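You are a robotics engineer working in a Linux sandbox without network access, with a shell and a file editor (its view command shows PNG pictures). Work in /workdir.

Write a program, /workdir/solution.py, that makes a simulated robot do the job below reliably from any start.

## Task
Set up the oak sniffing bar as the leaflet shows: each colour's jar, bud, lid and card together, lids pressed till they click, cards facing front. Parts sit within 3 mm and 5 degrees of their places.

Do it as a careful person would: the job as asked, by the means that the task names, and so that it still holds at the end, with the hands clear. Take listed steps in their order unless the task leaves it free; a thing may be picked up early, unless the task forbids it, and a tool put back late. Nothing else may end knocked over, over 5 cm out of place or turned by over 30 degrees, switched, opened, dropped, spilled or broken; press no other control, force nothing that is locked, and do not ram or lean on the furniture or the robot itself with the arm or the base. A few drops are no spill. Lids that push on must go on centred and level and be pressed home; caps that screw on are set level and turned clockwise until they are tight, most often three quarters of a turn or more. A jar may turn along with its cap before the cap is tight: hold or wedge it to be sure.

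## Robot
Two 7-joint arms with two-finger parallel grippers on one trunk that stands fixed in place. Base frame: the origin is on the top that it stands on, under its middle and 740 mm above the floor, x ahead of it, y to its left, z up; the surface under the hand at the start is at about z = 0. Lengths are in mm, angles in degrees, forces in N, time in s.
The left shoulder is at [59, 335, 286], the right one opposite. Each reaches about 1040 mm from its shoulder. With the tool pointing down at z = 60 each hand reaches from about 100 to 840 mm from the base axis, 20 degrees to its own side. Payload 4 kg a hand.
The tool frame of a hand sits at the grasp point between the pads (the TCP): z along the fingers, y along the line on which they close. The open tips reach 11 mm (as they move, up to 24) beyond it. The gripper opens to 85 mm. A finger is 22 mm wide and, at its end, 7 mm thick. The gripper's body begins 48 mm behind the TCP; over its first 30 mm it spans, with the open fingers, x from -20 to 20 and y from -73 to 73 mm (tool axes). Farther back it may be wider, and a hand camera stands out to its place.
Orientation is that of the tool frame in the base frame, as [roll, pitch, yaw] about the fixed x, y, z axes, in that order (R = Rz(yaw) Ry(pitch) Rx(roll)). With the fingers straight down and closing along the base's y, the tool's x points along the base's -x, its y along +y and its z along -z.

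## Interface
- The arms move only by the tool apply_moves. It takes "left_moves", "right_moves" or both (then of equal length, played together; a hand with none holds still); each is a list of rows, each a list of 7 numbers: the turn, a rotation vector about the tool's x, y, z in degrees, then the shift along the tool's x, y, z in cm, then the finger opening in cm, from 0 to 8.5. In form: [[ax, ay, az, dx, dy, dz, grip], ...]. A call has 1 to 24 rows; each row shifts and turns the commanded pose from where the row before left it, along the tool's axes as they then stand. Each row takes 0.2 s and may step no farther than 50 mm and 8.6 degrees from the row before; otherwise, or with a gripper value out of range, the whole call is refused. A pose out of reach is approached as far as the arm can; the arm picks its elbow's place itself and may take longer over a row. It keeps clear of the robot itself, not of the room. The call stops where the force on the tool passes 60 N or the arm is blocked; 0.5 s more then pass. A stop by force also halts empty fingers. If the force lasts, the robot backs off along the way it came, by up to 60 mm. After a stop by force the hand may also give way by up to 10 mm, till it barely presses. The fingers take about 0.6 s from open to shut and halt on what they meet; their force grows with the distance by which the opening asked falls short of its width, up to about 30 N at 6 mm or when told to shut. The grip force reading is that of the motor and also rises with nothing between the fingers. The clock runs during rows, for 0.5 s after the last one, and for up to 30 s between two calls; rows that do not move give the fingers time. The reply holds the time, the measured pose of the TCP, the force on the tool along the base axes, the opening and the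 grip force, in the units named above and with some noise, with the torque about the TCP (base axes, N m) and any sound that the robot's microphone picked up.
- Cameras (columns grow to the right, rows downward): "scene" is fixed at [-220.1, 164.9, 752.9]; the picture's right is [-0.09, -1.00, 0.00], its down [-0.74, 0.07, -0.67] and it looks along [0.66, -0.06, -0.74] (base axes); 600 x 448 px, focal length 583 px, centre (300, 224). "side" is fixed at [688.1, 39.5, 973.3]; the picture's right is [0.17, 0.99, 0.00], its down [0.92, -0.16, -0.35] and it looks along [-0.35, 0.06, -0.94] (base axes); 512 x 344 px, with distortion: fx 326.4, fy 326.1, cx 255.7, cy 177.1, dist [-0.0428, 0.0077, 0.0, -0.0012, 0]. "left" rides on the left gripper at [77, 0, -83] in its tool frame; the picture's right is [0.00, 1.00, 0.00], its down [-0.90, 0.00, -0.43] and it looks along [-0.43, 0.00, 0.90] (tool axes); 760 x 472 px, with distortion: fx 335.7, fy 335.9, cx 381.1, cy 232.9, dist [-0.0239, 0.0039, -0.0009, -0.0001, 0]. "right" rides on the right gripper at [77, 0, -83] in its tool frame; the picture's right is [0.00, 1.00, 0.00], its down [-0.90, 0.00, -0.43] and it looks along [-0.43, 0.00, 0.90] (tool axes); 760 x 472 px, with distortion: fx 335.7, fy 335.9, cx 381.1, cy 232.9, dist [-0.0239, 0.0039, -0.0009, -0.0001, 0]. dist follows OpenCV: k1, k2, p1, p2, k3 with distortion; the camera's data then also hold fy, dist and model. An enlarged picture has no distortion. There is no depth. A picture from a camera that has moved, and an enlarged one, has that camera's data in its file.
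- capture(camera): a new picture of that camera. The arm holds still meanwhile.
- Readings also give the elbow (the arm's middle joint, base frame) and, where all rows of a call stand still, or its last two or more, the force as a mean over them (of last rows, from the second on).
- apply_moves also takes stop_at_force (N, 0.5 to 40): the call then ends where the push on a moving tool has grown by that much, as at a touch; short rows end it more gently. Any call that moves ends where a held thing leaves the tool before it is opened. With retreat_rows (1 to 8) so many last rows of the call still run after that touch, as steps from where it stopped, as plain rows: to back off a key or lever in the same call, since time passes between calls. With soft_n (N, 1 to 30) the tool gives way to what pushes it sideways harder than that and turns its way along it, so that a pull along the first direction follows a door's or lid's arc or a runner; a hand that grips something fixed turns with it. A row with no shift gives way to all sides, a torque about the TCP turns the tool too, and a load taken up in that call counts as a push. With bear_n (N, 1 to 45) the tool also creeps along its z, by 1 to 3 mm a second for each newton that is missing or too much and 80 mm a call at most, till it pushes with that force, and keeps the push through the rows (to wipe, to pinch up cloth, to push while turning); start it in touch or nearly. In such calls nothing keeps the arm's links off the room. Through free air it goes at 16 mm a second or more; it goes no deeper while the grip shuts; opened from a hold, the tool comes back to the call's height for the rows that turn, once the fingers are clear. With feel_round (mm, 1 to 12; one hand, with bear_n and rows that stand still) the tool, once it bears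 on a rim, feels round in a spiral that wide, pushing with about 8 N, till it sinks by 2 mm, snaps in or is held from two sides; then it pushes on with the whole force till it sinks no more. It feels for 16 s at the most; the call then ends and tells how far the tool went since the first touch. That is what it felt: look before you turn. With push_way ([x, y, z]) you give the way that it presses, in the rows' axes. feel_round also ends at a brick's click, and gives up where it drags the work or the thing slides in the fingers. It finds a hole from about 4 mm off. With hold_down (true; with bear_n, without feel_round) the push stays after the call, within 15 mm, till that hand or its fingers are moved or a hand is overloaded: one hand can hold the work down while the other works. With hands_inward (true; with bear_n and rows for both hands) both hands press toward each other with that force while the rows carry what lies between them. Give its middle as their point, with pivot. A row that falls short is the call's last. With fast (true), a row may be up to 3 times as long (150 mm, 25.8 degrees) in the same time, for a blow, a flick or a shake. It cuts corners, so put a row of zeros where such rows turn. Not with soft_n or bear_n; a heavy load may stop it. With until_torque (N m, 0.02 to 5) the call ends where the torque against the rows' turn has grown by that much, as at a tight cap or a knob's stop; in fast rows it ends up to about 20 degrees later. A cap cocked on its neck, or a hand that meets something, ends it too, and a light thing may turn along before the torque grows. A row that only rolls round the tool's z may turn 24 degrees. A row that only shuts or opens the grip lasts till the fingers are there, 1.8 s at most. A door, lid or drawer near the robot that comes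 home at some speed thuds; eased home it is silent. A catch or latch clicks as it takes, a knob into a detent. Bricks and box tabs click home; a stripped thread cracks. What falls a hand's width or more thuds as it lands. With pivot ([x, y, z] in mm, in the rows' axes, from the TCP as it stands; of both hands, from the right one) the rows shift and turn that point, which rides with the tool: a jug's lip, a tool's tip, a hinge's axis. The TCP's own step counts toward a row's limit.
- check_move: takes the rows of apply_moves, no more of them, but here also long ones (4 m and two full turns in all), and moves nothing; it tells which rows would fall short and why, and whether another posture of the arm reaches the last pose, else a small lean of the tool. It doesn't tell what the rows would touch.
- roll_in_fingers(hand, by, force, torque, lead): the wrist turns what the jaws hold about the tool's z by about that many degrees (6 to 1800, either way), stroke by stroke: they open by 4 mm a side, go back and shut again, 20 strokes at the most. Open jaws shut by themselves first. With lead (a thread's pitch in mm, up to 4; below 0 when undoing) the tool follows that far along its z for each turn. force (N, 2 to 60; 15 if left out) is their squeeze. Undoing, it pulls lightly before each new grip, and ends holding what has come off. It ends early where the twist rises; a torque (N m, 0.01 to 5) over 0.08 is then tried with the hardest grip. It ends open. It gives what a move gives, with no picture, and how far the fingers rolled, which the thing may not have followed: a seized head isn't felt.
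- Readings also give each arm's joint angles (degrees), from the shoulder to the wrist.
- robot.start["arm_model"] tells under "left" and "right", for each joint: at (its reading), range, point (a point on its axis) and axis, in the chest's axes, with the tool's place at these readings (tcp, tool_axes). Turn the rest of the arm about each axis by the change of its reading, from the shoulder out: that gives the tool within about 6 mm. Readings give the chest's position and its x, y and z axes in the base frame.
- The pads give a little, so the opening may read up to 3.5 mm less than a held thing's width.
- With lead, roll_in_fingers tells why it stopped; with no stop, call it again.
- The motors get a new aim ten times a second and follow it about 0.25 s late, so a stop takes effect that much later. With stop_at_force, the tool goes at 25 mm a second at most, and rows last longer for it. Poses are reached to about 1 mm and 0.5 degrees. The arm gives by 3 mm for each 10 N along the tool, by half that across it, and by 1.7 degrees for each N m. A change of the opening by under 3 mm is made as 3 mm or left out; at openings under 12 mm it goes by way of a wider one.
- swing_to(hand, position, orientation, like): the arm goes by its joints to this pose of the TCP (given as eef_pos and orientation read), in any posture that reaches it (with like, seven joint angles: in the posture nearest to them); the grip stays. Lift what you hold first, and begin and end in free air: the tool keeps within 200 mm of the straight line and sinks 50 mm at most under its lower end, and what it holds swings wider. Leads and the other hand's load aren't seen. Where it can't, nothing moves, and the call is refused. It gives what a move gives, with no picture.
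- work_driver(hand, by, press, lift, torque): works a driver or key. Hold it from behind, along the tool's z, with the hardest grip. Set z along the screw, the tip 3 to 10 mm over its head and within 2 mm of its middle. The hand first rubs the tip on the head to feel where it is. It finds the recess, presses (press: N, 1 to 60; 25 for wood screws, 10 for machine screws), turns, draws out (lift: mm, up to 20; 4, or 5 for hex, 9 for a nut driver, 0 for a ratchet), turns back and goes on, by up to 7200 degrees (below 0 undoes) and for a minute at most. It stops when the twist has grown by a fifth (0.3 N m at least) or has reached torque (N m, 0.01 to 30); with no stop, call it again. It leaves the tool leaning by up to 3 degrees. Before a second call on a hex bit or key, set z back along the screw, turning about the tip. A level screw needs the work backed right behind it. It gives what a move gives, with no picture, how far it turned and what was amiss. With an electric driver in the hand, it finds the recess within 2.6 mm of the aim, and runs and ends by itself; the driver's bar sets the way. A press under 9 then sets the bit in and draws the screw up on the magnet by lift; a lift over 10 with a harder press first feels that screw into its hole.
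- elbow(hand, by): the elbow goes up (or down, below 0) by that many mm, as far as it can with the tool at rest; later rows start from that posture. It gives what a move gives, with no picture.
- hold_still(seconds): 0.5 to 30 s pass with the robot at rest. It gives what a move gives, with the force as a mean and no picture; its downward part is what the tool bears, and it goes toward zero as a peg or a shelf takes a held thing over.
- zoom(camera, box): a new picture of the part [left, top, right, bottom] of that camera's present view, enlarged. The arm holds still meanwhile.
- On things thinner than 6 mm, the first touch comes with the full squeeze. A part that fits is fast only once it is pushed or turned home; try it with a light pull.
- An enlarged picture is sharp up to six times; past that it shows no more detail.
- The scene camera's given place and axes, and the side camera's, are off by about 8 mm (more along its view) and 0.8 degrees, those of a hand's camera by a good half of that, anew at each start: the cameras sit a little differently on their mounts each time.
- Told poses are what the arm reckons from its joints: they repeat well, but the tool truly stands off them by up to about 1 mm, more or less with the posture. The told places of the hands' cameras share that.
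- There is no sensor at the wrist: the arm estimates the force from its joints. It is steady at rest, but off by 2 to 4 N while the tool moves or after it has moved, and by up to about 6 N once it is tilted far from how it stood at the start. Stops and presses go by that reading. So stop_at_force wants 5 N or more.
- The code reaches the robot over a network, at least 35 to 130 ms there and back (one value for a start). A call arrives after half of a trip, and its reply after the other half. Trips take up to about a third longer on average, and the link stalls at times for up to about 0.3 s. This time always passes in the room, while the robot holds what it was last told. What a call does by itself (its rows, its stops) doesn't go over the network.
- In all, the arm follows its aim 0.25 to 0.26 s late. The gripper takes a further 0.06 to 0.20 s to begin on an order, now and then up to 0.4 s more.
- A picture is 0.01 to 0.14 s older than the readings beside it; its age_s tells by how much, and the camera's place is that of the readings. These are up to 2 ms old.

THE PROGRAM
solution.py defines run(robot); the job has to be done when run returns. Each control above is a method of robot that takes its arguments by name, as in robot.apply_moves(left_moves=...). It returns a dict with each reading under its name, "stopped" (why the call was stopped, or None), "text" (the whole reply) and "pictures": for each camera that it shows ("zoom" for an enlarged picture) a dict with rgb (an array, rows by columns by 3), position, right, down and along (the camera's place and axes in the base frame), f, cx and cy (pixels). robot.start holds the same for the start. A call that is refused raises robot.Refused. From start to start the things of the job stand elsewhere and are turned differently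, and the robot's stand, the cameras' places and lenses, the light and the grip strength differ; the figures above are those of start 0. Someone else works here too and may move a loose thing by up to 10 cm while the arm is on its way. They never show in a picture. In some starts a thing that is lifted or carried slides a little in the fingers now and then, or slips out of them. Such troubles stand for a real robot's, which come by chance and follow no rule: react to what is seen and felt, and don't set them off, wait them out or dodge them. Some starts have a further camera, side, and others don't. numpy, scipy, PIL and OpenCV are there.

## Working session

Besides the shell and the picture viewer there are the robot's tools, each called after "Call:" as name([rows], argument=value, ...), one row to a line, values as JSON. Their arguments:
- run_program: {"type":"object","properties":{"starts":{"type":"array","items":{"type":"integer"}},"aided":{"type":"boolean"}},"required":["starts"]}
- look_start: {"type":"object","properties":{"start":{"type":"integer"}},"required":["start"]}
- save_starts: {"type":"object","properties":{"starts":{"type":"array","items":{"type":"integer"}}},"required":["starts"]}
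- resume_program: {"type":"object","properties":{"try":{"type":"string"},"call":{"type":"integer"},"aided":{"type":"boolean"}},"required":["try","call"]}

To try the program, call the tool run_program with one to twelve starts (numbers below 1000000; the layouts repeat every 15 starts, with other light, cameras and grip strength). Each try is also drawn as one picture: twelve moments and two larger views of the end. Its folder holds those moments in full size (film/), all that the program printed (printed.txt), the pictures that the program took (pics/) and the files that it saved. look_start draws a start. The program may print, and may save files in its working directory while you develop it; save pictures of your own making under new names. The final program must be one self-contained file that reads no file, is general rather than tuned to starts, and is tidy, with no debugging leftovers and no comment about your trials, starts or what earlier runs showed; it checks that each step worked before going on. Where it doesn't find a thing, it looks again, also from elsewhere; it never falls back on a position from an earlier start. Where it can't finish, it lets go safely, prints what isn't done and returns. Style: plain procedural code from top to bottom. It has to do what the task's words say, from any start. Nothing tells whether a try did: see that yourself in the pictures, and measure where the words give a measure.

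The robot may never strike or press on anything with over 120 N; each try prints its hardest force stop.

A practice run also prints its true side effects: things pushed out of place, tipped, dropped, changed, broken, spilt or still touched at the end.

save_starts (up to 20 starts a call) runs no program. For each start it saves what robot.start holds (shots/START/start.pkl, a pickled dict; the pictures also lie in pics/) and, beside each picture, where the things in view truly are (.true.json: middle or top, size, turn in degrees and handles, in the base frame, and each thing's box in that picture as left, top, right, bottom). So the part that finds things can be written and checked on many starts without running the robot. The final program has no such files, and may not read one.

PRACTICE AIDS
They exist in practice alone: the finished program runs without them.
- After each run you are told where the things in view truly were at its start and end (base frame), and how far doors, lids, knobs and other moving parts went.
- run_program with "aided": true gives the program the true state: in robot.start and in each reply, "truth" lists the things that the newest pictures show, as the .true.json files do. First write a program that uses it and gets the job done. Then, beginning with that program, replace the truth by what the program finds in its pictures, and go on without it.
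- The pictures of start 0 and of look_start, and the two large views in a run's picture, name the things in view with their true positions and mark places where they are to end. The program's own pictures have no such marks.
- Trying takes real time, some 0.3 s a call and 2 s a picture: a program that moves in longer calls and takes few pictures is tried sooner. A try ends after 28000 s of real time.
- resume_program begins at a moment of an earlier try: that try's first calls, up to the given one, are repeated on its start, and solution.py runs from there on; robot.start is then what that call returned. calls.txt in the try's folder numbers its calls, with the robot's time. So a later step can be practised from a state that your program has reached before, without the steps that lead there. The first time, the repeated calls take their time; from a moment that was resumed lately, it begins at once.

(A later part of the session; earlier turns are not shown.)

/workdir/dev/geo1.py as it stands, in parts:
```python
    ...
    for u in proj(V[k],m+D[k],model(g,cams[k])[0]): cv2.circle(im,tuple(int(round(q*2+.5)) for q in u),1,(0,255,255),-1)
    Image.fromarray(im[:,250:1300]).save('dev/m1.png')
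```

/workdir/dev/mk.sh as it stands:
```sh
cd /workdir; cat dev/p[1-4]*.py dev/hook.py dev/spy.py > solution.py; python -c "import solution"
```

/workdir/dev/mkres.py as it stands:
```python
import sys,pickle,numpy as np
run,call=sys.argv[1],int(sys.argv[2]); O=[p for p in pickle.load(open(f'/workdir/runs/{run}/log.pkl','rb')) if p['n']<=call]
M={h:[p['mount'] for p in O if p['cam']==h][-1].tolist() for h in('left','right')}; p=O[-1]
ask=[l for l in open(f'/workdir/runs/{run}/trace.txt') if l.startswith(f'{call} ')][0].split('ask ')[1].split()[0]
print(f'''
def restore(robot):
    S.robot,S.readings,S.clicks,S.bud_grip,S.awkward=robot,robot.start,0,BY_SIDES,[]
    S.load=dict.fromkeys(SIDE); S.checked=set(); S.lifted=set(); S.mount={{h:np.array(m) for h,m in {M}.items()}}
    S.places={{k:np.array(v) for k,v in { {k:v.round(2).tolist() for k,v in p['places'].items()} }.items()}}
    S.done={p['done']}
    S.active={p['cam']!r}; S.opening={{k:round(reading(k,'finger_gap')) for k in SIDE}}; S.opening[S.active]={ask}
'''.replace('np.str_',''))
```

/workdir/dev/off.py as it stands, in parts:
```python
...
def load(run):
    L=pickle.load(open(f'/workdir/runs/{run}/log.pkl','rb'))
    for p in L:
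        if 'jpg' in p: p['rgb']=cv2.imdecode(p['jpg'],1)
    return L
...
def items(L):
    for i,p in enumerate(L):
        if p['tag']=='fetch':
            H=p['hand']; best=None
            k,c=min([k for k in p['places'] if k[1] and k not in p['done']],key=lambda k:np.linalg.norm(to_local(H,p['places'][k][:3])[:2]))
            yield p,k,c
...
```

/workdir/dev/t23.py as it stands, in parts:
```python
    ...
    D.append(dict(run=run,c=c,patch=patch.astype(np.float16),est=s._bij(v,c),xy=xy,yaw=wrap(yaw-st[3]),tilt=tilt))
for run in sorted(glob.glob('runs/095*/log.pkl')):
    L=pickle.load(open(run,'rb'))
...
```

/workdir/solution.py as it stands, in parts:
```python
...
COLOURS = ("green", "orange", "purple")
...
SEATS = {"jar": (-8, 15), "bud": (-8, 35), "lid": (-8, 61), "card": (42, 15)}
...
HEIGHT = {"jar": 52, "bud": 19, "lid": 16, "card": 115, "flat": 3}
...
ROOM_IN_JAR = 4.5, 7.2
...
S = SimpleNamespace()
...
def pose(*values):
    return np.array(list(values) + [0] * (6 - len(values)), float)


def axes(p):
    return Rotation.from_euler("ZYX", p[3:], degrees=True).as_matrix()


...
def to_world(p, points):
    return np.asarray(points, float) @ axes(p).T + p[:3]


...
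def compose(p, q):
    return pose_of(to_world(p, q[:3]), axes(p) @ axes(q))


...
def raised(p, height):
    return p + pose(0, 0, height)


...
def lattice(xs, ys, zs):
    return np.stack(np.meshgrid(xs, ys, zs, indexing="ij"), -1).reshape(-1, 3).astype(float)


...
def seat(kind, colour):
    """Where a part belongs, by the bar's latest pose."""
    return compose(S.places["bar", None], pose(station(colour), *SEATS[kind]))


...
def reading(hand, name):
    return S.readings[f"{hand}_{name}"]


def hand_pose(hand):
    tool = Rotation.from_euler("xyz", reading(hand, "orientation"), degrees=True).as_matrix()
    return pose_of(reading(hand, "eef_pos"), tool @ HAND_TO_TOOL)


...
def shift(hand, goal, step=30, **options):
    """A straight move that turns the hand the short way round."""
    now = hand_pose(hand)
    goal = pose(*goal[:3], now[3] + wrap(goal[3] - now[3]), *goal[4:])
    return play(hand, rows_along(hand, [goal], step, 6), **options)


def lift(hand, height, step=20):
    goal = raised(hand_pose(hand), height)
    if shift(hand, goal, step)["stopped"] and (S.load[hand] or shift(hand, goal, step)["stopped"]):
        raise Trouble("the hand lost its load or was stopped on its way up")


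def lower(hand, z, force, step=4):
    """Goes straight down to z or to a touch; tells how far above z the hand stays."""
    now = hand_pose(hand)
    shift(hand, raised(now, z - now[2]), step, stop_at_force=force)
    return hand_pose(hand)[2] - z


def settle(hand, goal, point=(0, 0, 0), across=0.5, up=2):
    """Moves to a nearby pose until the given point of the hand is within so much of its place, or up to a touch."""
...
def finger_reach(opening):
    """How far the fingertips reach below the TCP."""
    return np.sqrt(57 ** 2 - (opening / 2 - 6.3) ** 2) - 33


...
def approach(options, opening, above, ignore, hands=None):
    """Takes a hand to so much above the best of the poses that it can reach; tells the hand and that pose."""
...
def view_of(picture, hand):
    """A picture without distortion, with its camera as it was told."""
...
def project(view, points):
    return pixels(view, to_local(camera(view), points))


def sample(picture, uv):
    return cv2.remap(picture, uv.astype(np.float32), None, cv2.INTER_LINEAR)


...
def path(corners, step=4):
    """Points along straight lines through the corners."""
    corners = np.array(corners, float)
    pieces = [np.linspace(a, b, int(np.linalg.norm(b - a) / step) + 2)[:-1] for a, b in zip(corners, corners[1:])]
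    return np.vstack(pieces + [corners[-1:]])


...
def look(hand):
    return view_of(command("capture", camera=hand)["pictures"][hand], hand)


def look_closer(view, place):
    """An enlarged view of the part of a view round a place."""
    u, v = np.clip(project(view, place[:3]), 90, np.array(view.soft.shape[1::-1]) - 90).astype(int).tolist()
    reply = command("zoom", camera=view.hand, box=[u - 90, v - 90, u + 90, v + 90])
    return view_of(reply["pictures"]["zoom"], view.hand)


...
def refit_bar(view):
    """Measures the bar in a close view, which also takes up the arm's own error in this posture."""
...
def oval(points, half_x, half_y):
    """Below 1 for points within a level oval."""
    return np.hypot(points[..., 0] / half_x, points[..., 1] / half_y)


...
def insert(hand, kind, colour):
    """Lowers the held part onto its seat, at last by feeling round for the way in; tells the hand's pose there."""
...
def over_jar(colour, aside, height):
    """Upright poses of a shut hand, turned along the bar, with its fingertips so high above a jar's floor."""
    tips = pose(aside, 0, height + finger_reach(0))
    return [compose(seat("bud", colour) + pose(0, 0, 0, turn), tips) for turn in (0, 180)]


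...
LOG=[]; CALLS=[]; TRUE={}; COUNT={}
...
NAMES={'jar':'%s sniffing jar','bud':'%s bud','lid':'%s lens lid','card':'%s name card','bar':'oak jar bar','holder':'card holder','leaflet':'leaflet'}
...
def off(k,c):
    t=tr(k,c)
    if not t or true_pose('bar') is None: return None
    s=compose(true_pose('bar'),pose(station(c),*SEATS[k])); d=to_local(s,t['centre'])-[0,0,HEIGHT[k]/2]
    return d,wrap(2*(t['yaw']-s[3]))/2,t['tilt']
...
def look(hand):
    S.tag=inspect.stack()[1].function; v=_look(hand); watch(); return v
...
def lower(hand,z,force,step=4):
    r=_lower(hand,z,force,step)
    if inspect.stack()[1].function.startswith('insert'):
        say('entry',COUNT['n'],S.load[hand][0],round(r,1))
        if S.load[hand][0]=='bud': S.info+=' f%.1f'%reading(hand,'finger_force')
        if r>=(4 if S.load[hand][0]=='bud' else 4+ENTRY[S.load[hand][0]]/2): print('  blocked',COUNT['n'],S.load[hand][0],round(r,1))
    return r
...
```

View /workdir/runs/102_start85/film.png

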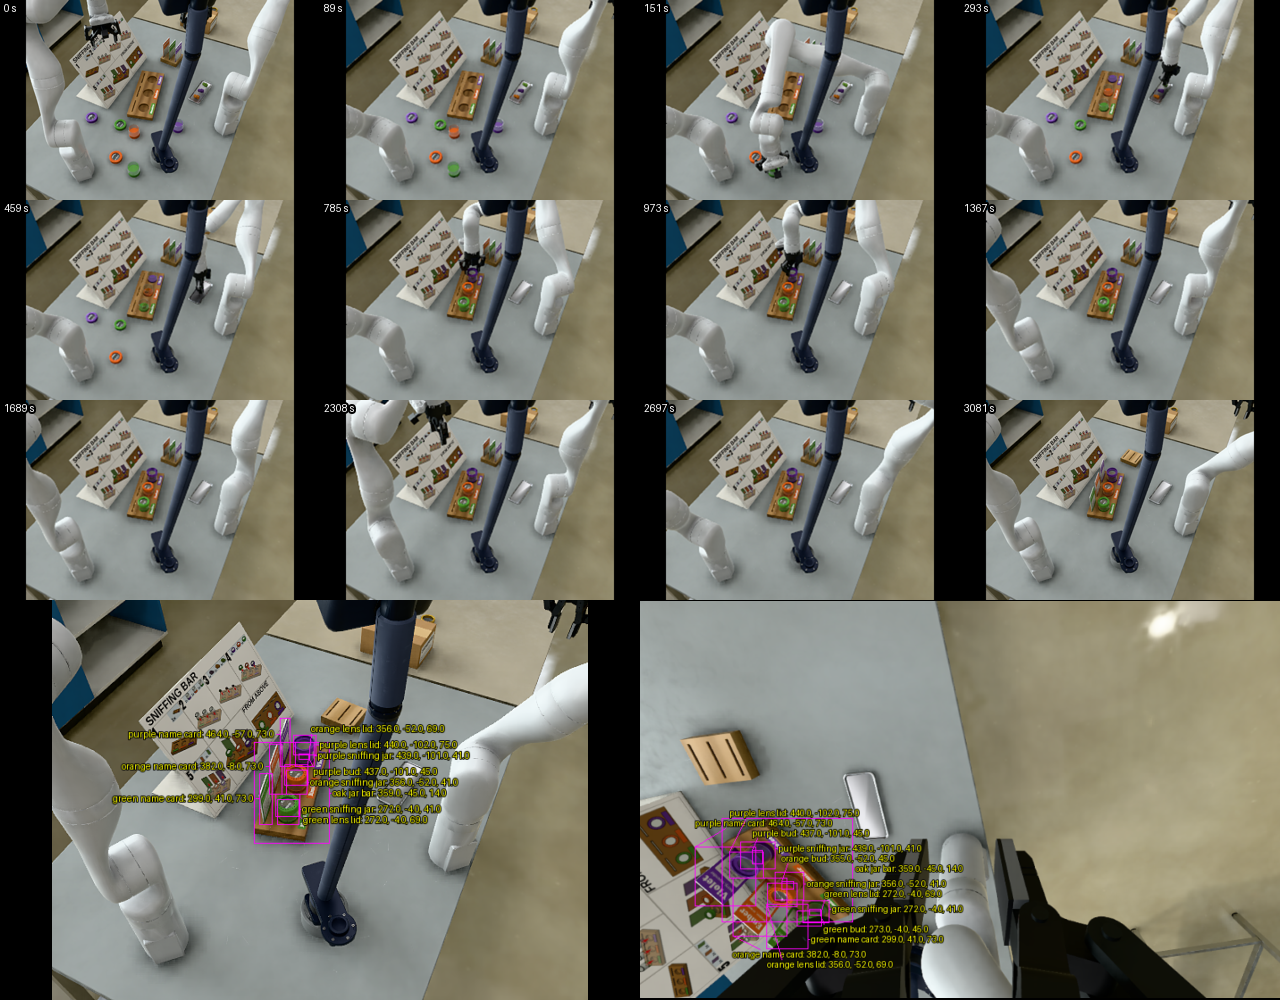

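```bash
cd /workdir && ls -t dev/x*.py | head -20; for f in $(ls -t dev/x*.py | head -6); do echo "== $f"; cat $f | cut -c1-240; done; ls dev/*.md dev/*.txt 2>/dev/null
```

```text
dev/x13.py
dev/x12.py
dev/x10.py
dev/x11.py
dev/x9.py
dev/x8.py
dev/x7.py
dev/x6.py
dev/x2.py
dev/x5.py
dev/x4.py
dev/x3.py
dev/x1.py
== dev/x13.py

def _run(robot):
    restore(robot); h=S.active; out={}
    def T():
        for t in robot.capture(camera=h)['truth']:
            if t['name']=='green bud': return pose(*t['centre'],t['yaw']),t['tilt']
    H=hand_pose(h); t2,a2=T(); home=pose(430,-400,0,H[3])
    V=[(20,3.2,7.5),(25,40,7.5),(20,40,7.5)]
    for i in range(48):
        v=V[i%len(V)]; drop,step,height=v
        yaw=t2[3]+180*round(wrap(H[3]-t2[3])/180); g=4 if i==0 else 0
        G=pose(*t2[:2],g+4.5+finger_reach(31),yaw)
        set_opening(h,31); settle(h,raised(G,20),across=.6); settle(h,G,across=.6)
        set_opening(h,28,24.8,27.2,24,27.2,23.2,26.4,22.4,26)
        goal=pose(*G[:2],g+height+finger_reach(21.6),G[3]); settle(h,goal,across=1,up=.3); fs=[]
        for a in np.arange(21.6,19.8,-.125):
            set_opening(h,a+3.2,a); f=reading(h,'finger_force'); fs.append('%x'%min(15,round(f*5)))
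            if f>1.15 or a<19.93:
                if _kh(h): break
                fs.append('|'); shift(h,goal,2); set_opening(h,26); settle(h,goal,across=1,up=.3)
        f1=reading(h,'finger_force'); shift(h,raised(hand_pose(h),30)); t1,a1=T()
        if t1[2]<t2[2]+15: out.setdefault(v,[]).append('MISS'); t2,a2=t1,a1; continue
        A=pose(*home[:2],drop+height+finger_reach(21.6),home[3])
        shift(h,A); command('hold_still',seconds=10); settle(h,A,across=.7,up=.5); t1,a1=T(); f2=reading(h,'finger_force'); F=hand_pose(h); a0=a2
        set_opening(h,a+step); shift(h,raised(F,15)); t2,a2=T(); d=to_local(F,t2[:3])
        out.setdefault(v,[]).append('a%.1f f%.1f>%.1f t%d %s>%.0f,%.0f%s'%(a,f1,f2,abs(a1-a0),'' if t1[2]>20 else 'FELL',*d[:2],' R' if abs(a2-a0)>20 else ''))
    for k,v in out.items(): print(k,'; '.join(v))
== dev/x12.py

def _run(robot):
    restore(robot); h=S.active; out={}
    def T():
        for t in robot.capture(camera=h)['truth']:
            if t['name']=='green bud': return pose(*t['centre'],t['yaw']),t['tilt']
    H=hand_pose(h); t2,a2=T(); home=pose(430,-400,0,H[3]); print(t2,a2)
    for i in range(24):
        height=(8,12,10)[i%3]
        yaw=t2[3]+180*round(wrap(H[3]-t2[3])/180)
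        goal=compose(pose(*t2[:2],t2[2]-5,yaw),pose(0,0,finger_reach(21)))
        set_opening(h,31); settle(h,raised(goal,24),across=.4); g=feel_ground(h,goal); G=hand_pose(h)
        shift(h,raised(G,4.5),4); set_opening(h,28,24.8,27.2,24,27.2,23.2,26.4,22.4,26)
        goal=pose(*G[:2],g+height+finger_reach(33),G[3]+90)
        shift(h,raised(G,24)); set_opening(h,42); shift(h,raised(goal,14)); settle(h,raised(goal,14),across=.4); settle(h,goal,across=.5,up=.3)
        set_opening(h,38,35.6,38.8,34.8,38)
        fs=[]
        for a in np.arange(34,29,-.125):
            set_opening(h,a+3.2,a); f=reading(h,'finger_force'); fs.append('%x'%min(15,round(f*5)))
            if f>1.15:
                shift(h,raised(goal,5),3); command('hold_still',seconds=3)
                if reading(h,'finger_force')>.45: break
                fs.append('|'); shift(h,goal,2); set_opening(h,37); settle(h,goal,across=1,up=.3)
        head='a%.1f %s'%(a,''.join(fs))
        lift(h,30); t1,a1=T()
        if t1[2]<t2[2]+15: out.setdefault(height,[]).append(head+' MISS'); t2=t1; continue
        A=pose(*home[:2],32.5+finger_reach(33),home[3]+90)
        settle(h,A,across=.4,up=.5); command('hold_still',seconds=15); t1,a1=T(); f2=reading(h,'finger_force'); F=hand_pose(h); F[3]-=90
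        set_opening(h,a+3.2); lift(h,15); t2,a2=T(); d=to_local(F,t2[:3]); d1=to_local(F,t1[:3])
        out.setdefault(height,[]).append(head+' f%.1f in %.0f,%.0f,z%.0f y%d t%d -> %.0f,%.0f y%d t%d'%(f2,*d1[:2],t1[2],wrap(2*(t1[3]-F[3]))/2,a1,*d[:2],wrap(2*(t2[3]-F[3]))/2,a2))
    for k,v in out.items(): print(k,'\n  '+'\n  '.join(v))
== dev/x10.py
_follow=follow
def follow(hand,way):
    part=getattr(S,'part',None)
    if S.load[hand] and S.load[hand][0]!='flat' and part in DROPS and inspect.stack()[2].function=='carry':
        f=DROPS.pop(part)
        if isinstance(f,tuple):
            way=route(hand,pose(*f[:2],f[2],hand_pose(hand)[3],0,f[3])); way+=way[-1:]*3; f=1-3.5/len(rows_along(hand,way,40,8))
        rows=rows_along(hand,way,40,8); n=max(int(len(rows)*f),2); S.opening[hand]=min(S.opening[hand]+WIDTH[part[0]]+12,85)
        rows=rows[:n+3]
        for r in rows[n:]: r[6]=S.opening[hand]/10
        play(hand,rows); command('hold_still',seconds=2); command('capture',camera='scene'); command('capture',camera=hand)
        t=tr(*part); print('DROP',part[1],COUNT['n'],t['centre'],t['yaw'],t['tilt'],t['foot_top_z'],'bar',to_local(true_pose('bar'),t['centre']).round())
        S.load[hand]=None
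        raise Trouble('dropped')
    _follow(hand,way)
_set_up=set_up
def set_up(k,c): S.part=k,c; _set_up(k,c)
_rf=refine
def refine(views,k,c,place,spread):
    r=_rf(views,k,c,place,spread); t=tr(*S.part); who=inspect.stack()[1].function
    (say if who=='spot' else print)('  refine',who[:4],COUNT['n'],c,len(views),'%.2f'%r[0],to_local(r[1],t['centre']).round(),r[1][4:].round(),'t',t['tilt']); return r
_rl=refit_load
def refit_load(v,c):
    _rl(v,c); k,g=S.load[v.hand]; t=tr(k,c); say('  load',COUNT['n'],to_local(compose(hand_pose(v.hand),g),t['centre']).round(1),compose(inverse(S.first_grasp),g).round(1))
def _run(robot):
    restore(robot); S.trouble=None; S.bud_grip=BY_SHOULDERS
    for k in list(SEATS)[:list(SEATS).index(KINDS[0])]:
        for c in COLOURS: S.done.add((k,c)); S.checked.add((k,c)); S.places.pop((k,c),None)
    for h in SIDE:
        if not S.mount[h].any(): use(h); calibrate(h)
    finish = {"bud": centre_bud, "card": straighten}
    for kind in KINDS:
        for colour in np.repeat(COLOURS, 3).tolist():
            if due(kind, colour) and not attempt('%s %s'%(colour,kind), set_up, kind, colour):
                S.places.pop((kind, colour), None)
        print([(c,(kind,c) in S.done,fmt(off(kind,c))) for c in COLOURS])
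== dev/x11.py
def _run(robot):
    restore(robot); h='left'; S.active=h; S.opening[h]=0; S.load[h]='card',pose(0,0,-112,180)
    def q(): return hand_pose(h).round(),[int(x) for x in reading(h,'joint angles')]
    def swing(tag,**k):
        a=dict(hand=h,position=[400,330,430],orientation=[180,0,0],like=[0,10,0,70,0,100,0]); a.update(k)
        try: command('swing_to',**a); print(tag,'ok',*q()); return True
        except Trouble as t: print(tag,'refused'); return False
    lift(h,10); print(*q())
    if swing('a') or swing('again'): return
    r=command('elbow',hand=h,by=300); print('elbow',*q(),r['text'][:100])
    if swing('after elbow'): return
    w=route(h,pose(400,330,430,180)); print(bool(w))
    if w: follow(h,w); print(*q())
    if swing('after route') or swing('high',position=[400,330,560]): return
== dev/x9.py
def show(tag):
    command('capture',camera='scene'); command('capture',camera=S.active)
    t=TRUE['green name card']; print(tag,t['centre'],t['size'],t['yaw'],t['tilt'],t['foot_top_z'],'gap',reading(S.active,'finger_gap'),reading(S.active,'finger_force'),hand_pose(S.active).round(1)); return t
def _run(robot):
    restore(robot); h=S.active; S.places.pop(('card','green'),None)
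    now=hand_pose(h); goal=pose(250,-250,200,now[3])
    rows=rows_along(h,[raised(now,43),goal],40,8)
    for r in rows[-3:]: r[6]=3
    play(h,rows); S.opening[h]=30; command('hold_still',seconds=2)
    shift(h,raised(hand_pose(h),60)); t=show('dropped')
    c=np.array(t['centre']); S.opening[h]=84
    S.places['holder',None]=true_pose('holder')
    for k in('orange','purple'): S.places['card',k]=true_pose('card',k)
    if 1:
        h,g=approach([pose(*c[:2],16,t['yaw']+y) for y in(90,-90)],84,90,[]); yaw=g[3]; t=show('above')
        settle(h,pose(*t['centre'][:2],30,yaw))
        set_opening(h,76)
        print('left',lower(h,5,6,3)); show('down')
        g=hand_pose(h)[2]-tips_below(76,0); print('ground',g)
        settle(h,pose(*t['centre'][:2],g+0.5+tips_below(70,0),yaw),across=1,up=.3); show('set')
        set_opening(h,0); show('grip'); lift(h,60); show('up')
        command('hold_still',seconds=5); show('held')
        lower(h,5,6,3); set_opening(h,84); lift(h,100); show('end')
== dev/x8.py
def _run(robot):
    restore(robot); colour=COL; out={}
    hand,grip=approach(grasps("card",seat("card",colour)),30,45,[("card",colour)]); grasp=compose(inverse(grip),seat("card",colour))
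    for rep in range(4):
      for back,lean,sink in VAR:
        grip=compose(seat("card",colour),inverse(grasp)); settle(hand,raised(grip,35)); lower(hand,grip[2],8); set_opening(hand,0)
        grip=raised(grip,hand_pose(hand)[2]-grip[2]); slot=seat("card",colour)
        leaning=compose(compose(slot,pose(0,back,0,0,0,-lean)),compose(inverse(slot),grip))
        shift(hand,raised(leaning,3),3); shift(hand,leaning,1.5); set_opening(hand,1.9); shift(hand,raised(leaning,-sink),1.5); set_opening(hand,30); lift(hand,40)
        shift(hand,compose(compose(seat("card",colour),pose(0,-18,40)),inverse(grasp))); v=look(hand); refit_bar(v)
        out.setdefault((back,lean,sink),[]).append('%.0f'%_su(v,colour))
    for k,v in out.items(): print(k,*v)
VAR=[(b,l,.6) for l in(1,.5,0) for b in(0,.4,.8)]+[(1.3,1,.6),(1.3,.5,.6),(-.5,0,.6)]
dev/consts.txt
dev/e084.txt
dev/e097.txt
```

```bash
cd /workdir && ls -d runs/08[5-9]* runs/09[0-4]* runs/096* runs/07[3-9]* runs/08[0-3]* 2>/dev/null | tr '\n' ' '; echo; for d in runs/08[5-9]* runs/09[0-4]* runs/096*; do echo "== $d $(grep -h '^    V=' $d/solution.py | cut -c1-150)"; head -c 1000 $d/printed.txt; echo; done | cut -c1-420 | head -70
```

```text
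runs/073_start23 runs/074_start15 runs/075_start18 runs/075_start24 runs/075_start27 runs/075_start49 runs/075_start50 runs/075_start51 runs/075_start53 runs/075_start55 runs/076_start51 runs/077_start51 runs/078_start51 runs/079_start51 runs/080_start51 runs/081_start51 runs/082_start51 runs/083_start53 runs/085_start68 runs/086_start68 runs/087_start68 runs/088_start68 runs/089_start68 runs/090_start68 runs/091_start68 runs/092_start63 runs/093_start18 runs/094_start18 runs/096_start18 
== runs/085_start68 
{'name': 'green bud', 'centre': [208.0, -27.0, 45.0], 'size': [34.0, 22.0, 19.0], 'yaw': 144.0, 'tilt': 0, 'foot_top_z': [35.0, 54.0]}
{'name': 'orange bud', 'centre': [286.0, -83.0, 45.0], 'size': [34.0, 22.0, 19.0], 'yaw': 143.0, 'tilt': 0, 'foot_top_z': [35.0, 54.0]}
{'name': 'purple bud', 'centre': [366.0, -145.0, 45.0], 'size': [34.0, 22.0, 19.0], 'yaw': -38.0, 'tilt': 0, 'foot_top_z': [35.0, 54.0]}

== runs/086_start68 
{'left_ft_force': [-0.6, -0.9, 0.6], 'left_finger_gap': 68.8, 'left_finger_force': 0.1, 'right_eef_pos': [324.6, -317.5, 48.9], 'right_orientation': [-179.9, -0.2, 46.6], 'right_ft_force': [1.1, -0.3, 0.8], 'right_mean force': [1.01, -0.46, 0.85], 'right_moment': [0.12, 0.26, 0.15], 'right_finger_gap': 10.5, 'right_finger_force': 1.5, 'right_joint angles': [-3.6, 26.7, -7.5, 139.1, 12.6, 14.6, 31.4], 'right_elbow': [
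{'name': 'orange bud', 'centre': [325.0, -316.0, 19.0], 'size': [34.0, 22.0, 19.0], 'yaw': 47.0, 'tilt': 0, 'foot_top_z': [9.0, 28.0]}

== runs/087_start68 
{'left_ft_force': [-0.4, -0.6, 0.6], 'left_finger_gap': 68.8, 'left_finger_force': 0.1, 'right_eef_pos': [325.3, -317.8, 44.3], 'right_orientation': [-180.0, -0.3, 46.6], 'right_ft_force': [-0.4, -0.1, 1.1], 'right_moment': [0.02, 0.06, -0.02], 'right_finger_gap': 25.5, 'right_finger_force': 0.0, 'right_joint angles': [-3.3, 27.6, -6.9, 139.4, 12.9, 13.3, 31.2], 'right_elbow': [254.0, -346.0, 658.8], "right joints al
{'name': 'orange bud', 'centre': [324.0, -317.0, 14.0], 'size': [34.0, 22.0, 19.0], 'yaw': 46.0, 'tilt': 0, 'foot_top_z': [4.0, 23.0]}

== runs/088_start68 
224 13.5 13.5 0.0 [-0.7, 0.1, 1.8] 44.2 336.8  
225 13.375 13.5 0.0 [-0.7, 0.1, 2.0] 44.1 338.1  
226 13.25 12.8 0.0 [-1.3, 0.5, 2.3] 44.4 339.5  
227 13.125 12.8 0.1 [-1.3, 0.6, 1.9] 44.3 340.9  
228 13.0 12.8 0.0 [-1.3, 0.4, 1.8] 44.3 342.2  
229 12.875 12.8 0.1 [-1.0, 0.4, 2.1] 44.3 343.6  
230 12.75 12.8 0.1 [-1.4, 0.4, 2.1] 44.3 345.0  
231 12.625 12.8 0.0 [-1.3, 0.4, 2.1] 44.3 346.4  
232 12.5 12.8 0.1 [-0.9, 0.5, 1.9] 44.2 347.8  
233 12.375 12.5 0.7 [-0.6, 0.9, 2.0] 44.3 349.6  
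234 12.25 12.5 0.4 [-0.8, 0.7, 2.3] 44.3 351.0  
235 12.125 12.5 0.4 [-0.7, 0.9, 2.0] 44.4 352.4  
236 12.0 12.8 0.2 [-0.5, 0.9, 1.9] 44.4 353.8  
237 11.875 12.0 1.3 [-0.7, 0.8, 2.0] 44.5 355.1  
238 11.75 12.0 1.5 [-1.2, 0.9, 1.6] 44.4 356.5  
239 11.625 12.0 0.4 [-1.0, 1.0, 2.8] 44.7 357.9  
240 11.5 11.5 0.8 [-0.6, 1.3, 2.7] 44.9 359.2  
241 11.375 11.5 0.9 [-0.7, 1.1, 2.3] 44.9 360.6  
242 11.25 11.5 0.0 [-0.5, 1.3, 2.8] 45.2 362.0  
243 11.125 11.5 2.3 [0.5, 1.0, 2.3] 44.6 363.4  
244 11.0 10.5 0.
== runs/089_start68 
down 25.5 0.1 [0.7, 0.5, 2.9] [325.0, -318.1, 36.0] [-180.0, -0.3, 46.6] 336.2   [([324.0, -317.0, 14.0], 46.0, 0)]
roll 14.8 0.1 [0.6, 0.7, 1.9] [324.3, -317.0, 37.7] [179.8, -0.3, 76.9] 341.7   [([323.0, -316.0, 15.0], 77.0, 33)]
['clock: 341.7', 'fingers rolled: -30.0', 'strokes: 1']
still 14.8 0.3 [0.5, 0.8, 1.9] [324.3, -317.0, 37.6] [179.8, -0.3, 76.9] 344.4   [([323.0, -316.0, 15.0], 77.0, 33)]
up 14.8 0.0 [-0.2, -0.6, 1.7] [324.2, -317.8, 58.3] [179.7, -0.3, 76.9] 345.5   [([308.0, -312.0, 10.0], 77.0, 119)]
still 14.8 0.0 [-0.3, -0.4, 1.5] [323.9, -317.8, 57.9] [179.8, -0.3, 76.9] 350.2   [([308.0, -312.0, 10.0], 77.0, 119)]

== runs/090_start68 
{'eef_pos': [324.8, -317.6, 44.1], 'ft_force': [0.5, 0.3, 1.8], 'finger_gap': 10.8, 'finger_force': 0.6} None
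{'name': 'orange bud', 'centre': [325.0, -316.0, 14.0], 'size': [34.0, 22.0, 19.0], 'yaw': 47.0, 'tilt': 0, 'foot_top_z': [4.0, 23.0]}

== runs/091_start68 
{'eef_pos': [325.0, -317.7, 45.2], 'ft_force': [0.0, 0.8, 2.4], 'finger_gap': 11.5, 'finger_force': 0.3} None
{'name': 'orange bud', 'centre': [325.0, -317.0, 14.0], 'size': [34.0, 22.0, 19.0], 'yaw': 47.0, 'tilt': 0, 'foot_top_z': [4.0, 23.0]}

== runs/092_start63 

== runs/093_start18 
[ 336. -415.   14.   14.    0.    0.] 0
17 a 22.25 22.8 2 0 1 0 3 1 1 1 dz 0.5
  held [ 338. -415.   14.   14.] 0 0.0 landed [ 338. -415.   14.   14.] 0 hand [ 336.4 -415.6   75.7  -76.1]
16 a 22.25 21.1 5 2 2 3 1 1 0 1 dz 0.9
  held [ 339. -414.   14.   14.] 0 0.1 landed [ 339. -414.   14.   14.] 0 hand [ 338.  -415.2   74.6  -75.9]
15 a 22.25 22.8 9 2 3 3 2 0 3 4 dz 1.5
  held [ 344. -428.   14.   12.] 0 0.1 landed [ 344. -428.   14.   12.] 0 hand [ 339.9 -413.9   74.   -76.3]
13 a 31.25 29.9 1 2 7 7 10 0 8 19 dz -0.1
  held [ 344. -427.   30.   12.] 1 1.7 landed [ 344. -427.   14.   12.] 0 hand [ 343.5 -428.6   70.9  -78.1]
11 a 32.75 32.6 0 0 1 1 1 4 1 17 dz 0.1
  held [ 343. -425.   14.    6.] 0 0.0 landed [ 343. -425.   14.    6.] 0 hand [ 344.2 -426.7   69.6  -78.3]
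8 a 31.75 30.3 0 0 9 11 7 1 15 17 dz 0.4
  held [ 342. -425.   29.    6.] 0 1.7 landed [ 341. -425.   14.    6.] 0 hand [ 342.4 -425.1   66.6  -83.9]

267 628.6
```

```bash
cd /workdir && for d in runs/094* runs/096*; do echo "== $d $(grep -h '^    V=' $d/solution.py | cut -c1-150)"; head -c 2400 $d/printed.txt; echo; done; for d in runs/0[0-8]*; do v=$(grep -hE '^ *(V|VAR)=' $d/solution.py 2>/dev/null | tail -1 | cut -c1-130); [ -n "$v" ] && echo "$d $v"; done | awk '!s[$2]++' | head -30; grep -l "roll" dev/x*.py dev/b*.py dev/a*.py 2>/dev/null
```

```text
== runs/094_start18 
[ 336. -415.   14.   14.    0.    0.] 0
8 
  a33.0 000000006 f1.1 in -0,-0,z35 y0 t0 -> 2,0 y0 t0
  a33.0 000000007 f1.2 in -0,1,z34 y0 t120 -> -1,-0 y0 t120
  a32.8 00000000048 f1.7 in -0,-0,z34 y0 t120 -> -40,59 y31 t180
  a33.0 000000008 f1.1 in -0,0,z33 y0 t179 -> 4,-19 y16 t120
  a32.5 0022000000626 f1.4 in 0,0,z34 y0 t60 -> 7,-1 y-4 t60
  a32.1 0000330000455567 f0.5 in -0,0,z34 y0 t0 -> -10,1 y0 t0
  a33.1 00000026 f0.6 in -0,-1,z34 y0 t0 -> -13,17 y31 t60
  a32.0 0000000003354445c f1.6 in 0,-0,z33 y0 t60 -> 10,4 y11 t120
12 
  a31.8 00000222003443406|68 f1.3 in 0,-0,z30 y0 t0 -> 16,-54 y24 t60
  a31.9 00000002002423222b f1.6 in 0,0,z29 y0 t120 -> 1,0 y0 t120
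  a29.1 1000000000002122203143035442212261006|425 MISS
  a32.4 00003200006256 f1.0 in -0,2,z30 y0 t120 -> -0,34 y-1 t60
  a31.6 00003000006|644313419 f1.5 in 0,0,z30 y0 t60 -> 2,-0 y0 t60
  a31.8 0000001048|224422108 f1.4 in -1,0,z29 y0 t1 -> 3,1 y0 t0
  a32.9 0000000047 f1.3 in -0,1,z31 y0 t60 -> 5,-7 y-10 t60
  a31.9 00000000433246|4228 f1.4 in -0,0,z30 y0 t120 -> 2,1 y0 t120
10 
  a32.5 0000100002556 f0.1 in -0,-0,z30 y0 t60 -> 15,52 y-36 t120
  a31.9 000010100068|454556 f1.4 in -0,0,z32 y0 t120 -> 1,0 y0 t120
  a32.1 0030000000143446 f0.1 in -4,1,z10 y0 t180 -> -4,1 y0 t180
  a32.8 00000000048 f1.4 in -0,1,z31 y0 t60 -> -2,-4 y-4 t60
  a31.9 0001100000213666|38 f1.1 in -0,-0,z32 y0 t60 -> -14,25 y11 t0
  a32.8 00000000008 f0.8 in 0,0,z30 y0 t0 -> 0,0 y0 t0
  a32.8 00000010238 f0.9 in -1,-0,z32 y0 t60 -> 5,-5 y-4 t60
  a32.6 000220000046 f1.1 in 0,1,z33 y0 t120 -> 10,1 y0 t120

1000 2124.8

== runs/096_start18     V=[(20,3.2,7.5),(25,40,7.5),(20,40,7.5)]
  !! stopped 1308 stopped in row 4 (right hand): the force on the tool passed its limit 
(20, 3.2, 7.5) a20.4 f2.8>2.5 t0 >8,37 R; a20.9 f0.5>0.8 t0 >-2,41 R; a20.6 f2.2>2.9 t0 >-2,2; a21.4 f1.2>0.6 t0 >1,13 R; a20.7 f2.6>2.6 t0 >-5,-19 R; a20.9 f2.5>1.9 t0 >-55,-5 R; MISS; a19.9 f1.0>0.8 t0 >-0,-10 R; a19.9 f0.6>0.4 t0 >-0,1; MISS; a20.2 f0.9>0.6 t121 >-10,-46 R; a19.9 f1.5>0.4 t0 >-0,-0; a19.9 f0.9>0.9 t0 >-52,6 R; MISS; MISS; MISS
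(25, 40, 7.5) a20.9 f1.9>2.0 t0 >-1,2; a21.4 f0.8>0.3 t0 >-1,-2; a20.6 f2.3>2.3 t0 >1,-5; a20.6 f2.0>2.6 t1 >41,10 R; a20.7 f2.4>2.0 t1 >-0,19 R; a21.0 f1.4>1.1 t10 >41,22 R; a19.9 f0.8>1.0 t0 >0,-2; a20.1 f0.9>1.1 t18 >-6,-10 R; MISS; a19.9 f1.1>0.7 t0 >0,-0; a20.4 f2.0>1.9 t5 >0,-13 R; MISS; a19.9 f1.3>0.6 t0 >25,63 R; MISS; MISS; MISS
(20, 40, 7.5) a21.0 f0.8>1.1 t0 >3,1; a20.2 f1.3>1.5 t0 >2,4; a21.6 f0.9>1.1 t1 >-24,40 R; a20.6 f2.2>1.8 t1 >-24,-40 R; a21.6 f0.8>0.6 t0 >-2,-1; a20.5 f1.5>1.1 t7 >3,14 R; a19.9 f0.7>0.7 t0 >1,3; a20.4 f0.8>0.8 t47 >48,-5; a19.9 f0.6>0.3 t0 >-1,0; a19.9 f0.7>1.4 t0 >12,34; MISS; a19.9 f0.9>1.2 t0 >-3,1; a21.0 f1.0>0.5 t0 >-2,34 R; MISS; MISS; MISS

1357 2556.4

runs/049_start3         V=[(22,),(4.2,22),(3.2,6.5,22)][i%3]; dy=[0,.7,-.7][i//3%3]
runs/050_start3         V=[(1.5,1.5,22),(2.2,1.5,22),(1.5,1.5,4.2,22),(0,1.5,4.2,22)][i%4]; dy=rng.normal(0,.4)
runs/051_start3         V=[0.7,1.4,2.1][i%3]
runs/073_start23 VAR=[(b,l,.6) for l in(1,.5,0) for b in(0,.4,.8)]+[(1.3,1,.6),(1.3,.5,.6),(-.5,0,.6)]
dev/x2.py
```

```bash
cd /workdir && cat dev/x2.py | cut -c1-260; k=$(sed -n 3p dev/x2.py | cut -c1-40); for d in runs/0*; do if grep -q "def roll" $d/solution.py 2>/dev/null; then echo "== $d"; grep -h -A9 "^def roll" $d/solution.py | tail -10 | cut -c1-200 | md5sum; head -c 700 $d/printed.txt; fi; done | head -90; cat dev/consts.txt | head -30
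```

```text
def rolled(A,roll,h,gap):
    return compose(compose(A,pose(0,0,0,0,0,roll)),pose(0,0,h+finger_reach(gap)))
def run(robot):
    S.robot,S.readings,S.clicks=robot,robot.start,0
    S.opening={'right':31,'left':85}; S.load=dict.fromkeys(SIDE); S.places={}; S.done=set(); S.active=h='right'; S.mount=dict.fromkeys(SIDE,pose())
    def T():
        for t in robot.capture(camera=h)['truth']:
            if t['name']=='green bud': return pose(*t['centre'],t['yaw']),t['tilt']
    H=hand_pose(h); out={}
    t2,a2=T(); home=pose(450,-240,0,H[3])
    for i in range(30):
        beta,step=[(10,3.2),(10,15),(18,3.2),(18,15),(5,15)][i%5]
        yaw=t2[3]+180*round(wrap(H[3]-t2[3])/180)
        goal=compose(pose(*t2[:2],t2[2]-5,yaw),pose(0,0,finger_reach(21)))
        set_opening(h,31); settle(h,raised(goal,24),across=.4); g=feel_ground(h,goal); G=hand_pose(h)
        shift(h,raised(G,4.5),4); set_opening(h,28,24.8,27.2,24,27.2,23.2,26.4,22.4,25.6)
        A=pose(*G[:2],g+9.5,G[3])
        shift(h,rolled(A,15,3,19),4); settle(h,rolled(A,30,2.7,19),(0,0,-26),across=.4,up=.4)
        fs=[]
        for a in np.arange(20,17.2,-.125):
            set_opening(h,a+3.2,a); f=reading(h,'finger_force'); fs.append('%d'%round(f*10))
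            if f>1.5: break
        lift(h,25); t1,a1=T()
        head='a%.1f [%s]'%(a,' '.join(fs[-3:]))
        if t1[2]<t2[2]+15: out.setdefault((beta,step),[]).append(head+' MISS'); t2=t1; continue
        A=raised(home,11+11.5+16.5*np.sin(np.radians(beta)))
        shift(h,rolled(raised(A,25),beta,2.7,19)); settle(h,rolled(A,beta,2.7,19),(0,0,-26),across=.4,up=.5); t1,a1=T(); f2=reading(h,'finger_force')
        N=compose(hand_pose(h),pose(0,0,-2.7-finger_reach(19))); F=pose(*N[:3],N[3])
        set_opening(h,a+step); lift(h,15); t2,a2=T(); d=to_local(F,t2[:3]); d1=to_local(F,t1[:3])
        out.setdefault((beta,step),[]).append(head+' f%.1f in%.0f,%.0f,%.0f t%d -> %.0f,%.0f y%d t%d'%(f2,*d1,a1,d[0]-d1[0],d[1],wrap(2*(t2[3]-N[3]))/2,a2))
    for k,v in out.items(): print(k,'\n  '+'\n  '.join(v))
    save_log()
== runs/066_start43
c6a44c50905501ca943b1159802fc34b  -
  !! stopped 833 stopped in row 1 (right hand): the force on the tool passed its limit 
  !! stopped 1043 stopped in row 2 (right hand): the force on the tool passed its limit 
  !! stopped 1045 stopped in row 2 (right hand): the force on the tool passed its limit 
(10, 3.2) 
  a17.2 [1 2 7] MISS
  a17.2 [5 5 0] MISS
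  a17.8 [9 12 36] f3.1 in1,-1,1 t162 -> 0,-4 y0 t180
  a18.2 [8 14 17] f1.3 in-1,0,-1 t160 -> 7,-5 y-2 t180
  a18.5 [13 12 18] f1.5 in0,0,-1 t80 -> 2,-5 y0 t60
  a18.4 [9 8 16] f0.7 in-0,0,-1 t99 -> 13,-5 y-3 t120
(10, 15) 
  a17.2 [1 3 8] MISS
  a17.2 [8 13 9] MISS
  a18.2 [8 15 16] f0.9 in-1,0,1 t160 -> -7,2 y83 t120
  a17.9 [13 12 17] f1.4 in1,-0,1 t160 -> -1,8 y0 t120
  a17.ROUND = ("jar", "lid")
WIDTH = {"jar": 50, "bud": 21, "lid": 56, "card": 3}
HEIGHT = {"jar": 52, "bud": 19, "lid": 16, "card": 115}
TIP_HEIGHT = {"jar": 25, "bud": 8, "lid": 3, "card": 88}
OPENINGS = {"jar": (68, 0), "bud": (36, 19), "lid": (72, 0), "card": (22, 0)}
ENTRY = {"jar": 11, "bud": 32, "lid": 6, "card": 11}
```

```bash
cd /workdir && for d in runs/0*; do n=$(grep -c "" $d/calls.txt 2>/dev/null); t=$(tail -40 $d/solution.py 2>/dev/null | grep -ciE "tumble|roll_bud|roll back|def roll|nudge|poke"); [ "${t:-0}" -gt 0 ] && echo "$d $n"; done; grep -h "^C " runs/10[02]_*/printed.txt >/dev/null; for d in runs/100_* runs/102_* runs/095_*; do [ -f $d/log.pkl ] && echo "$d $(grep -h '^C ' $d/printed.txt | sed -E 's/^C (.).* t([0-9]+).*/\1\2/' | tr '\n' ' ') $(grep -m1 'centre_bud' $d/trace.txt | cut -d' ' -f1) $(grep 'centre_bud' $d/trace.txt | tail -1 | cut -d' ' -f1)"; done
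```

```text
runs/051_start3 637
runs/066_start43 1290
runs/100_start72 g0 o0 p0  296 366
runs/100_start73 g60 o1 p63  1138 1240
runs/100_start74 g0 o0 p0  469 551
runs/100_start76 g0 o0 p0  288 395
runs/100_start77 g0 o0 p0  277 326
runs/100_start78 g60 o60 p0  344 430
runs/100_start79 g60 o0 p0  369 458
runs/100_start80 g0 o0 p0  281 344
runs/100_start81 g0 o0 p0  309 358
runs/100_start82 g0 o0 p0  319 409
runs/100_start83 g60 o0 p0  317 384
runs/100_start84 g0 o0 p0  285 335
runs/102_start100 g0 o60 p60  564 624
runs/102_start103 g0 o119 p120  754 876
runs/102_start105 g60 o0 p0  403 477
runs/102_start110 g0 o1 p0  483 563
runs/102_start118 g0 o0 p0  304 351
runs/102_start125 g0 o0 p2  571 642
runs/102_start73 g0 o60 p0  324 395
runs/102_start90 g0 o0 p0  374 423
runs/102_start95 g0 o0 p0  354 415
runs/095_start62 g0 o0 p0  292 339
runs/095_start63 g60 o60 p0  349 414
runs/095_start66 g0 o120 p0  402 461
runs/095_start68 g0 o0 p0  372 411
```

```bash
cd /workdir && cat > dev/t30.py <<'EOF'
import sys,pickle,glob; sys.path.insert(0,'/workdir')
import numpy as np, cv2
from solution import *
D=[]
for run in sorted(glob.glob('runs/095*/log.pkl')+glob.glob('runs/10[02]*/log.pkl')):
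    L=pickle.load(open(run,'rb'))
    for i,q in enumerate(L):
        if not q['zoom']: continue
        c=L[i-1]['tag'].split()[-1]
        if c not in COLOURS: continue
        p=dict(q); p['rgb']=cv2.imdecode(p['jpg'],1); S.mount={p['cam']:p['mount']}; S.places=q['places']; S.done=q['done']; v=view_of(p,p['cam'])
        t=q['truth'][c+' bud']; P=pose(*t['centre'][:2],35,t['yaw'])
        g=lattice(np.arange(-21,21,.2),np.arange(-15,15,.2),[15]).reshape(210,150,3)
        D.append(dict(run=run[5:-8],n=q['n'],c=c,tilt=t['tilt'],rgb=sample(p['rgb'],project(v,to_world(P,g))),q=q))
pickle.dump(D,open('/tmp/t30.pkl','wb')); print(len(D),p['rgb'].shape,p['f'])
rows=[]
for c in COLOURS:
    last={d['run']:d for d in D if d['c']==c}
    a=[d for d in last.values() if d['tilt']<20][::4][:5]; b=[d for d in last.values() if d['tilt']>=20][:5]
    ims=[cv2.putText(d['rgb'][...,::-1].copy(),'%s t%d'%(d['run'][9:],d['tilt']),(2,12),0,.4,(255,255,255)) for d in a+b]
    ims+=[np.zeros_like(ims[0])]*(10-len(ims)); rows.append(np.hstack(ims))
cv2.imwrite('dev/m1.png',np.vstack(rows))
EOF
python3 dev/t30.py
```

```text
191 (473, 760, 3) 873.4
```

View /workdir/dev/m1.png

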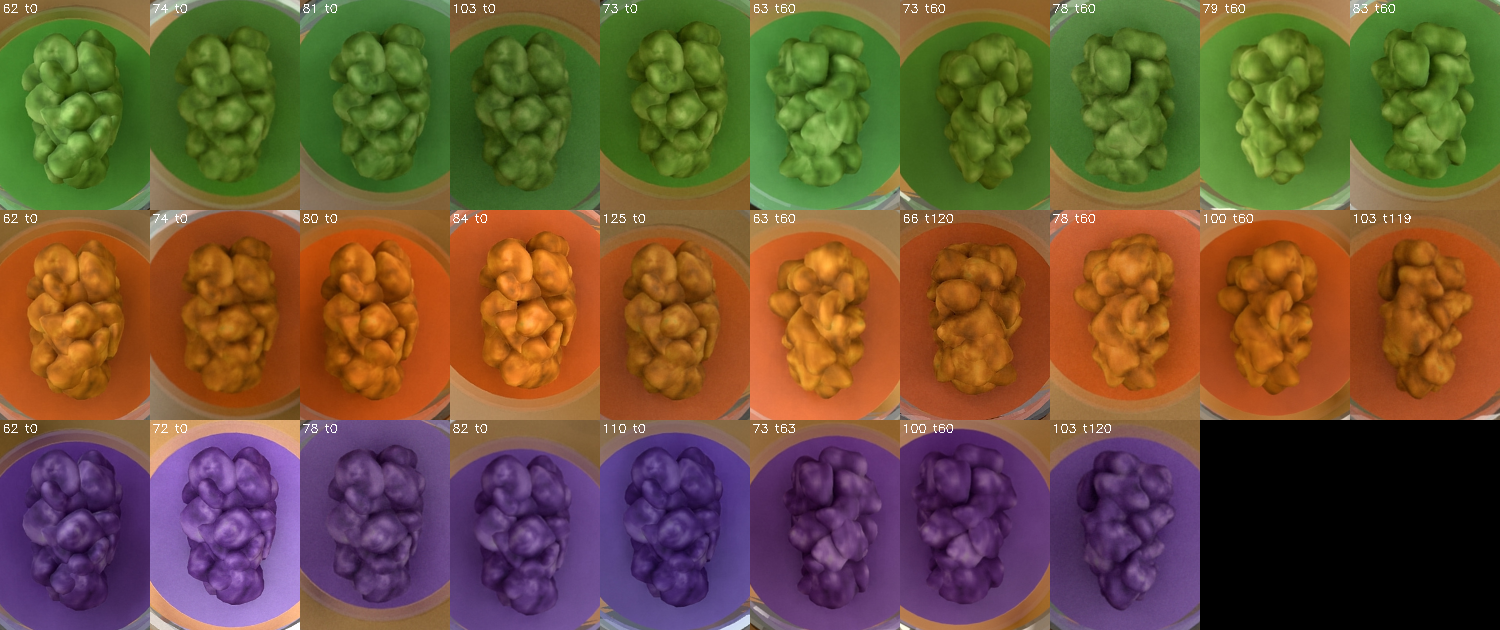

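```bash
cd /workdir && cat > dev/x14.py <<'EOF'

def slide_to(colour, place, target, depth):
    hand, goal = approach(over_jar(colour, 0, HEIGHT["bud"] - depth), 0, 45, [(other, colour) for other in SEATS])
    a = place[:3] / max(oval(place, *ROOM_IN_JAR), 1); b = a - place[:3] + target[:3]; b = b / max(oval(b, *ROOM_IN_JAR), 1)
    start, end = (goal + pose(*axes(seat("bud", colour))[:2] @ p) for p in (a, b))
    settle(hand, raised(start, 20))
    if lower(hand, start[2] + 4, 6, 3) < 3: shift(hand, start, 0.7)
    else: end[2] = hand_pose(hand)[2]
    shift(hand, end - pose(0, 0, 0, np.clip(place[3], -30, 30)), 1)
    lift(hand, 25, 5)
def tip_bud(colour, y0, way, lean, depth, y1, sink):
    def at(y, z): return compose(compose(seat("bud", colour), pose(0, y, z, 0, 0, way * lean)), pose(0, way * 7, finger_reach(0)))
    first = at(y0, 19 - depth)
    hand, start = approach([compose(first, pose(0, 0, 0, t)) for t in (0, 180)], 0, 45, [(other, colour) for other in SEATS])
    settle(hand, raised(start, 20), (0, 0, -24))
    r = lower(hand, start[2] + 4, 6, 3)
    if r >= 3: lift(hand, 25, 5); return 'met %.0f' % r
    f0 = np.array(reading(hand, 'ft_force')); shift(hand, start, 0.7); f1 = np.array(reading(hand, 'ft_force')) - f0
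    shift(hand, start + at(way * y1, 19 - depth - sink) - first, 1); f2 = (np.array(reading(hand, 'ft_force')) - f0) @ axes(seat('bud', colour))
    lift(hand, 25, 5); return 'F%.0f>%.0f,%.0f' % (f1[2], f2[1] * way, f2[2])
def state(c):
    v = look(approach(over_jar(c, 55, 56), 0, 0, [])[0]); refit_bar(v); look_closer(v, seat('bud', c)); LOG[-2]['tag'] = 'top ' + c
    o = off('bud', c); return pose(*o[0][:2], 0, o[1]), o[2]
def _run(robot):
    restore(robot); out = {}; i = 0
    for rep in range(2):
        for v in V:
            c = COLOURS[i % 3]; S.cur = NAMES['bud'] % c; way = (1, -1)[rep]; i += 1; lean, ahead, depth, y1, sink = v
            p, t0 = state(c); slide_to(c, p, pose(0, -7 * way), 1.6); p, t0 = state(c)
            r = tip_bud(c, p[1] + way * ahead, way, lean, depth, y1, sink); q, t1 = state(c)
            out.setdefault(v, []).append('%s %.1f y%d %s -> %.1f y%d t%d>%d%s' % (c[0], p[1] * way, p[3], r, q[1] * way, q[3], t0, t1, ' OK' if abs(abs(t1 - t0) - 60) < 9 else ''))
    for k, v in out.items(): print(k, ' | '.join(v))
V = [(15, 0, 2, 4.5, 0), (15, 2, 2, 4.5, 1), (15, 3.5, 2, 4.5, 2), (20, 1, 2, 6, 1), (20, 3, 2, 6, 2), (15, 2, 3, 4.5, 0), (15, -2, 2, 4.5, 0)]
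EOF
sh dev/mk.sh; python3 dev/mkres.py 100_start78 430 >> solution.py; cat dev/x14.py >> solution.py; sed -n '428,432p' runs/100_start78/trace.txt | cut -c1-150
```

```text
428 follow<approach<centre_bud<centre_bud r [ 362.  -192.7  114.6  -63.1    0.     0. ] gap 0.0/31.4 ask 0.0 F[-2.8, 1.2, -0.3] q[-25, 51, -81, 122, 5
429 look<centre_bud<centre_bud<attempt r [ 362.  -192.7  114.6  -63.1    0.     0. ] gap 0.0/31.4 ask 0.0 F[-2.8, 1.2, -0.3] q[-25, 51, -81, 122, 58, 
430 centre_bud<centre_bud<attempt<run r [ 362.  -192.7  114.6  -63.1    0.     0. ] gap 0.0/31.4 ask 0.0 F[-2.8, 1.2, -0.3] q[-25, 51, -81, 122, 58, 6
431 approach<reach_for<fetch<fetch r [ 362.  -192.7  114.6  -63.1    0.     0. ] gap 0.0/31.4 ask 72.0 F[-2.8, 1.2, -0.3] q[-25, 51, -81, 122, 58, 64,
432 follow<approach<reach_for<fetch r [297.7 168.9 111.8  29.7   0.3   0.2] gap 72.2/0.1 ask 72.0 F[-1.4, -2.5, 0.2] q[32, 70, -81, 77, 68, 86, 101]  
```

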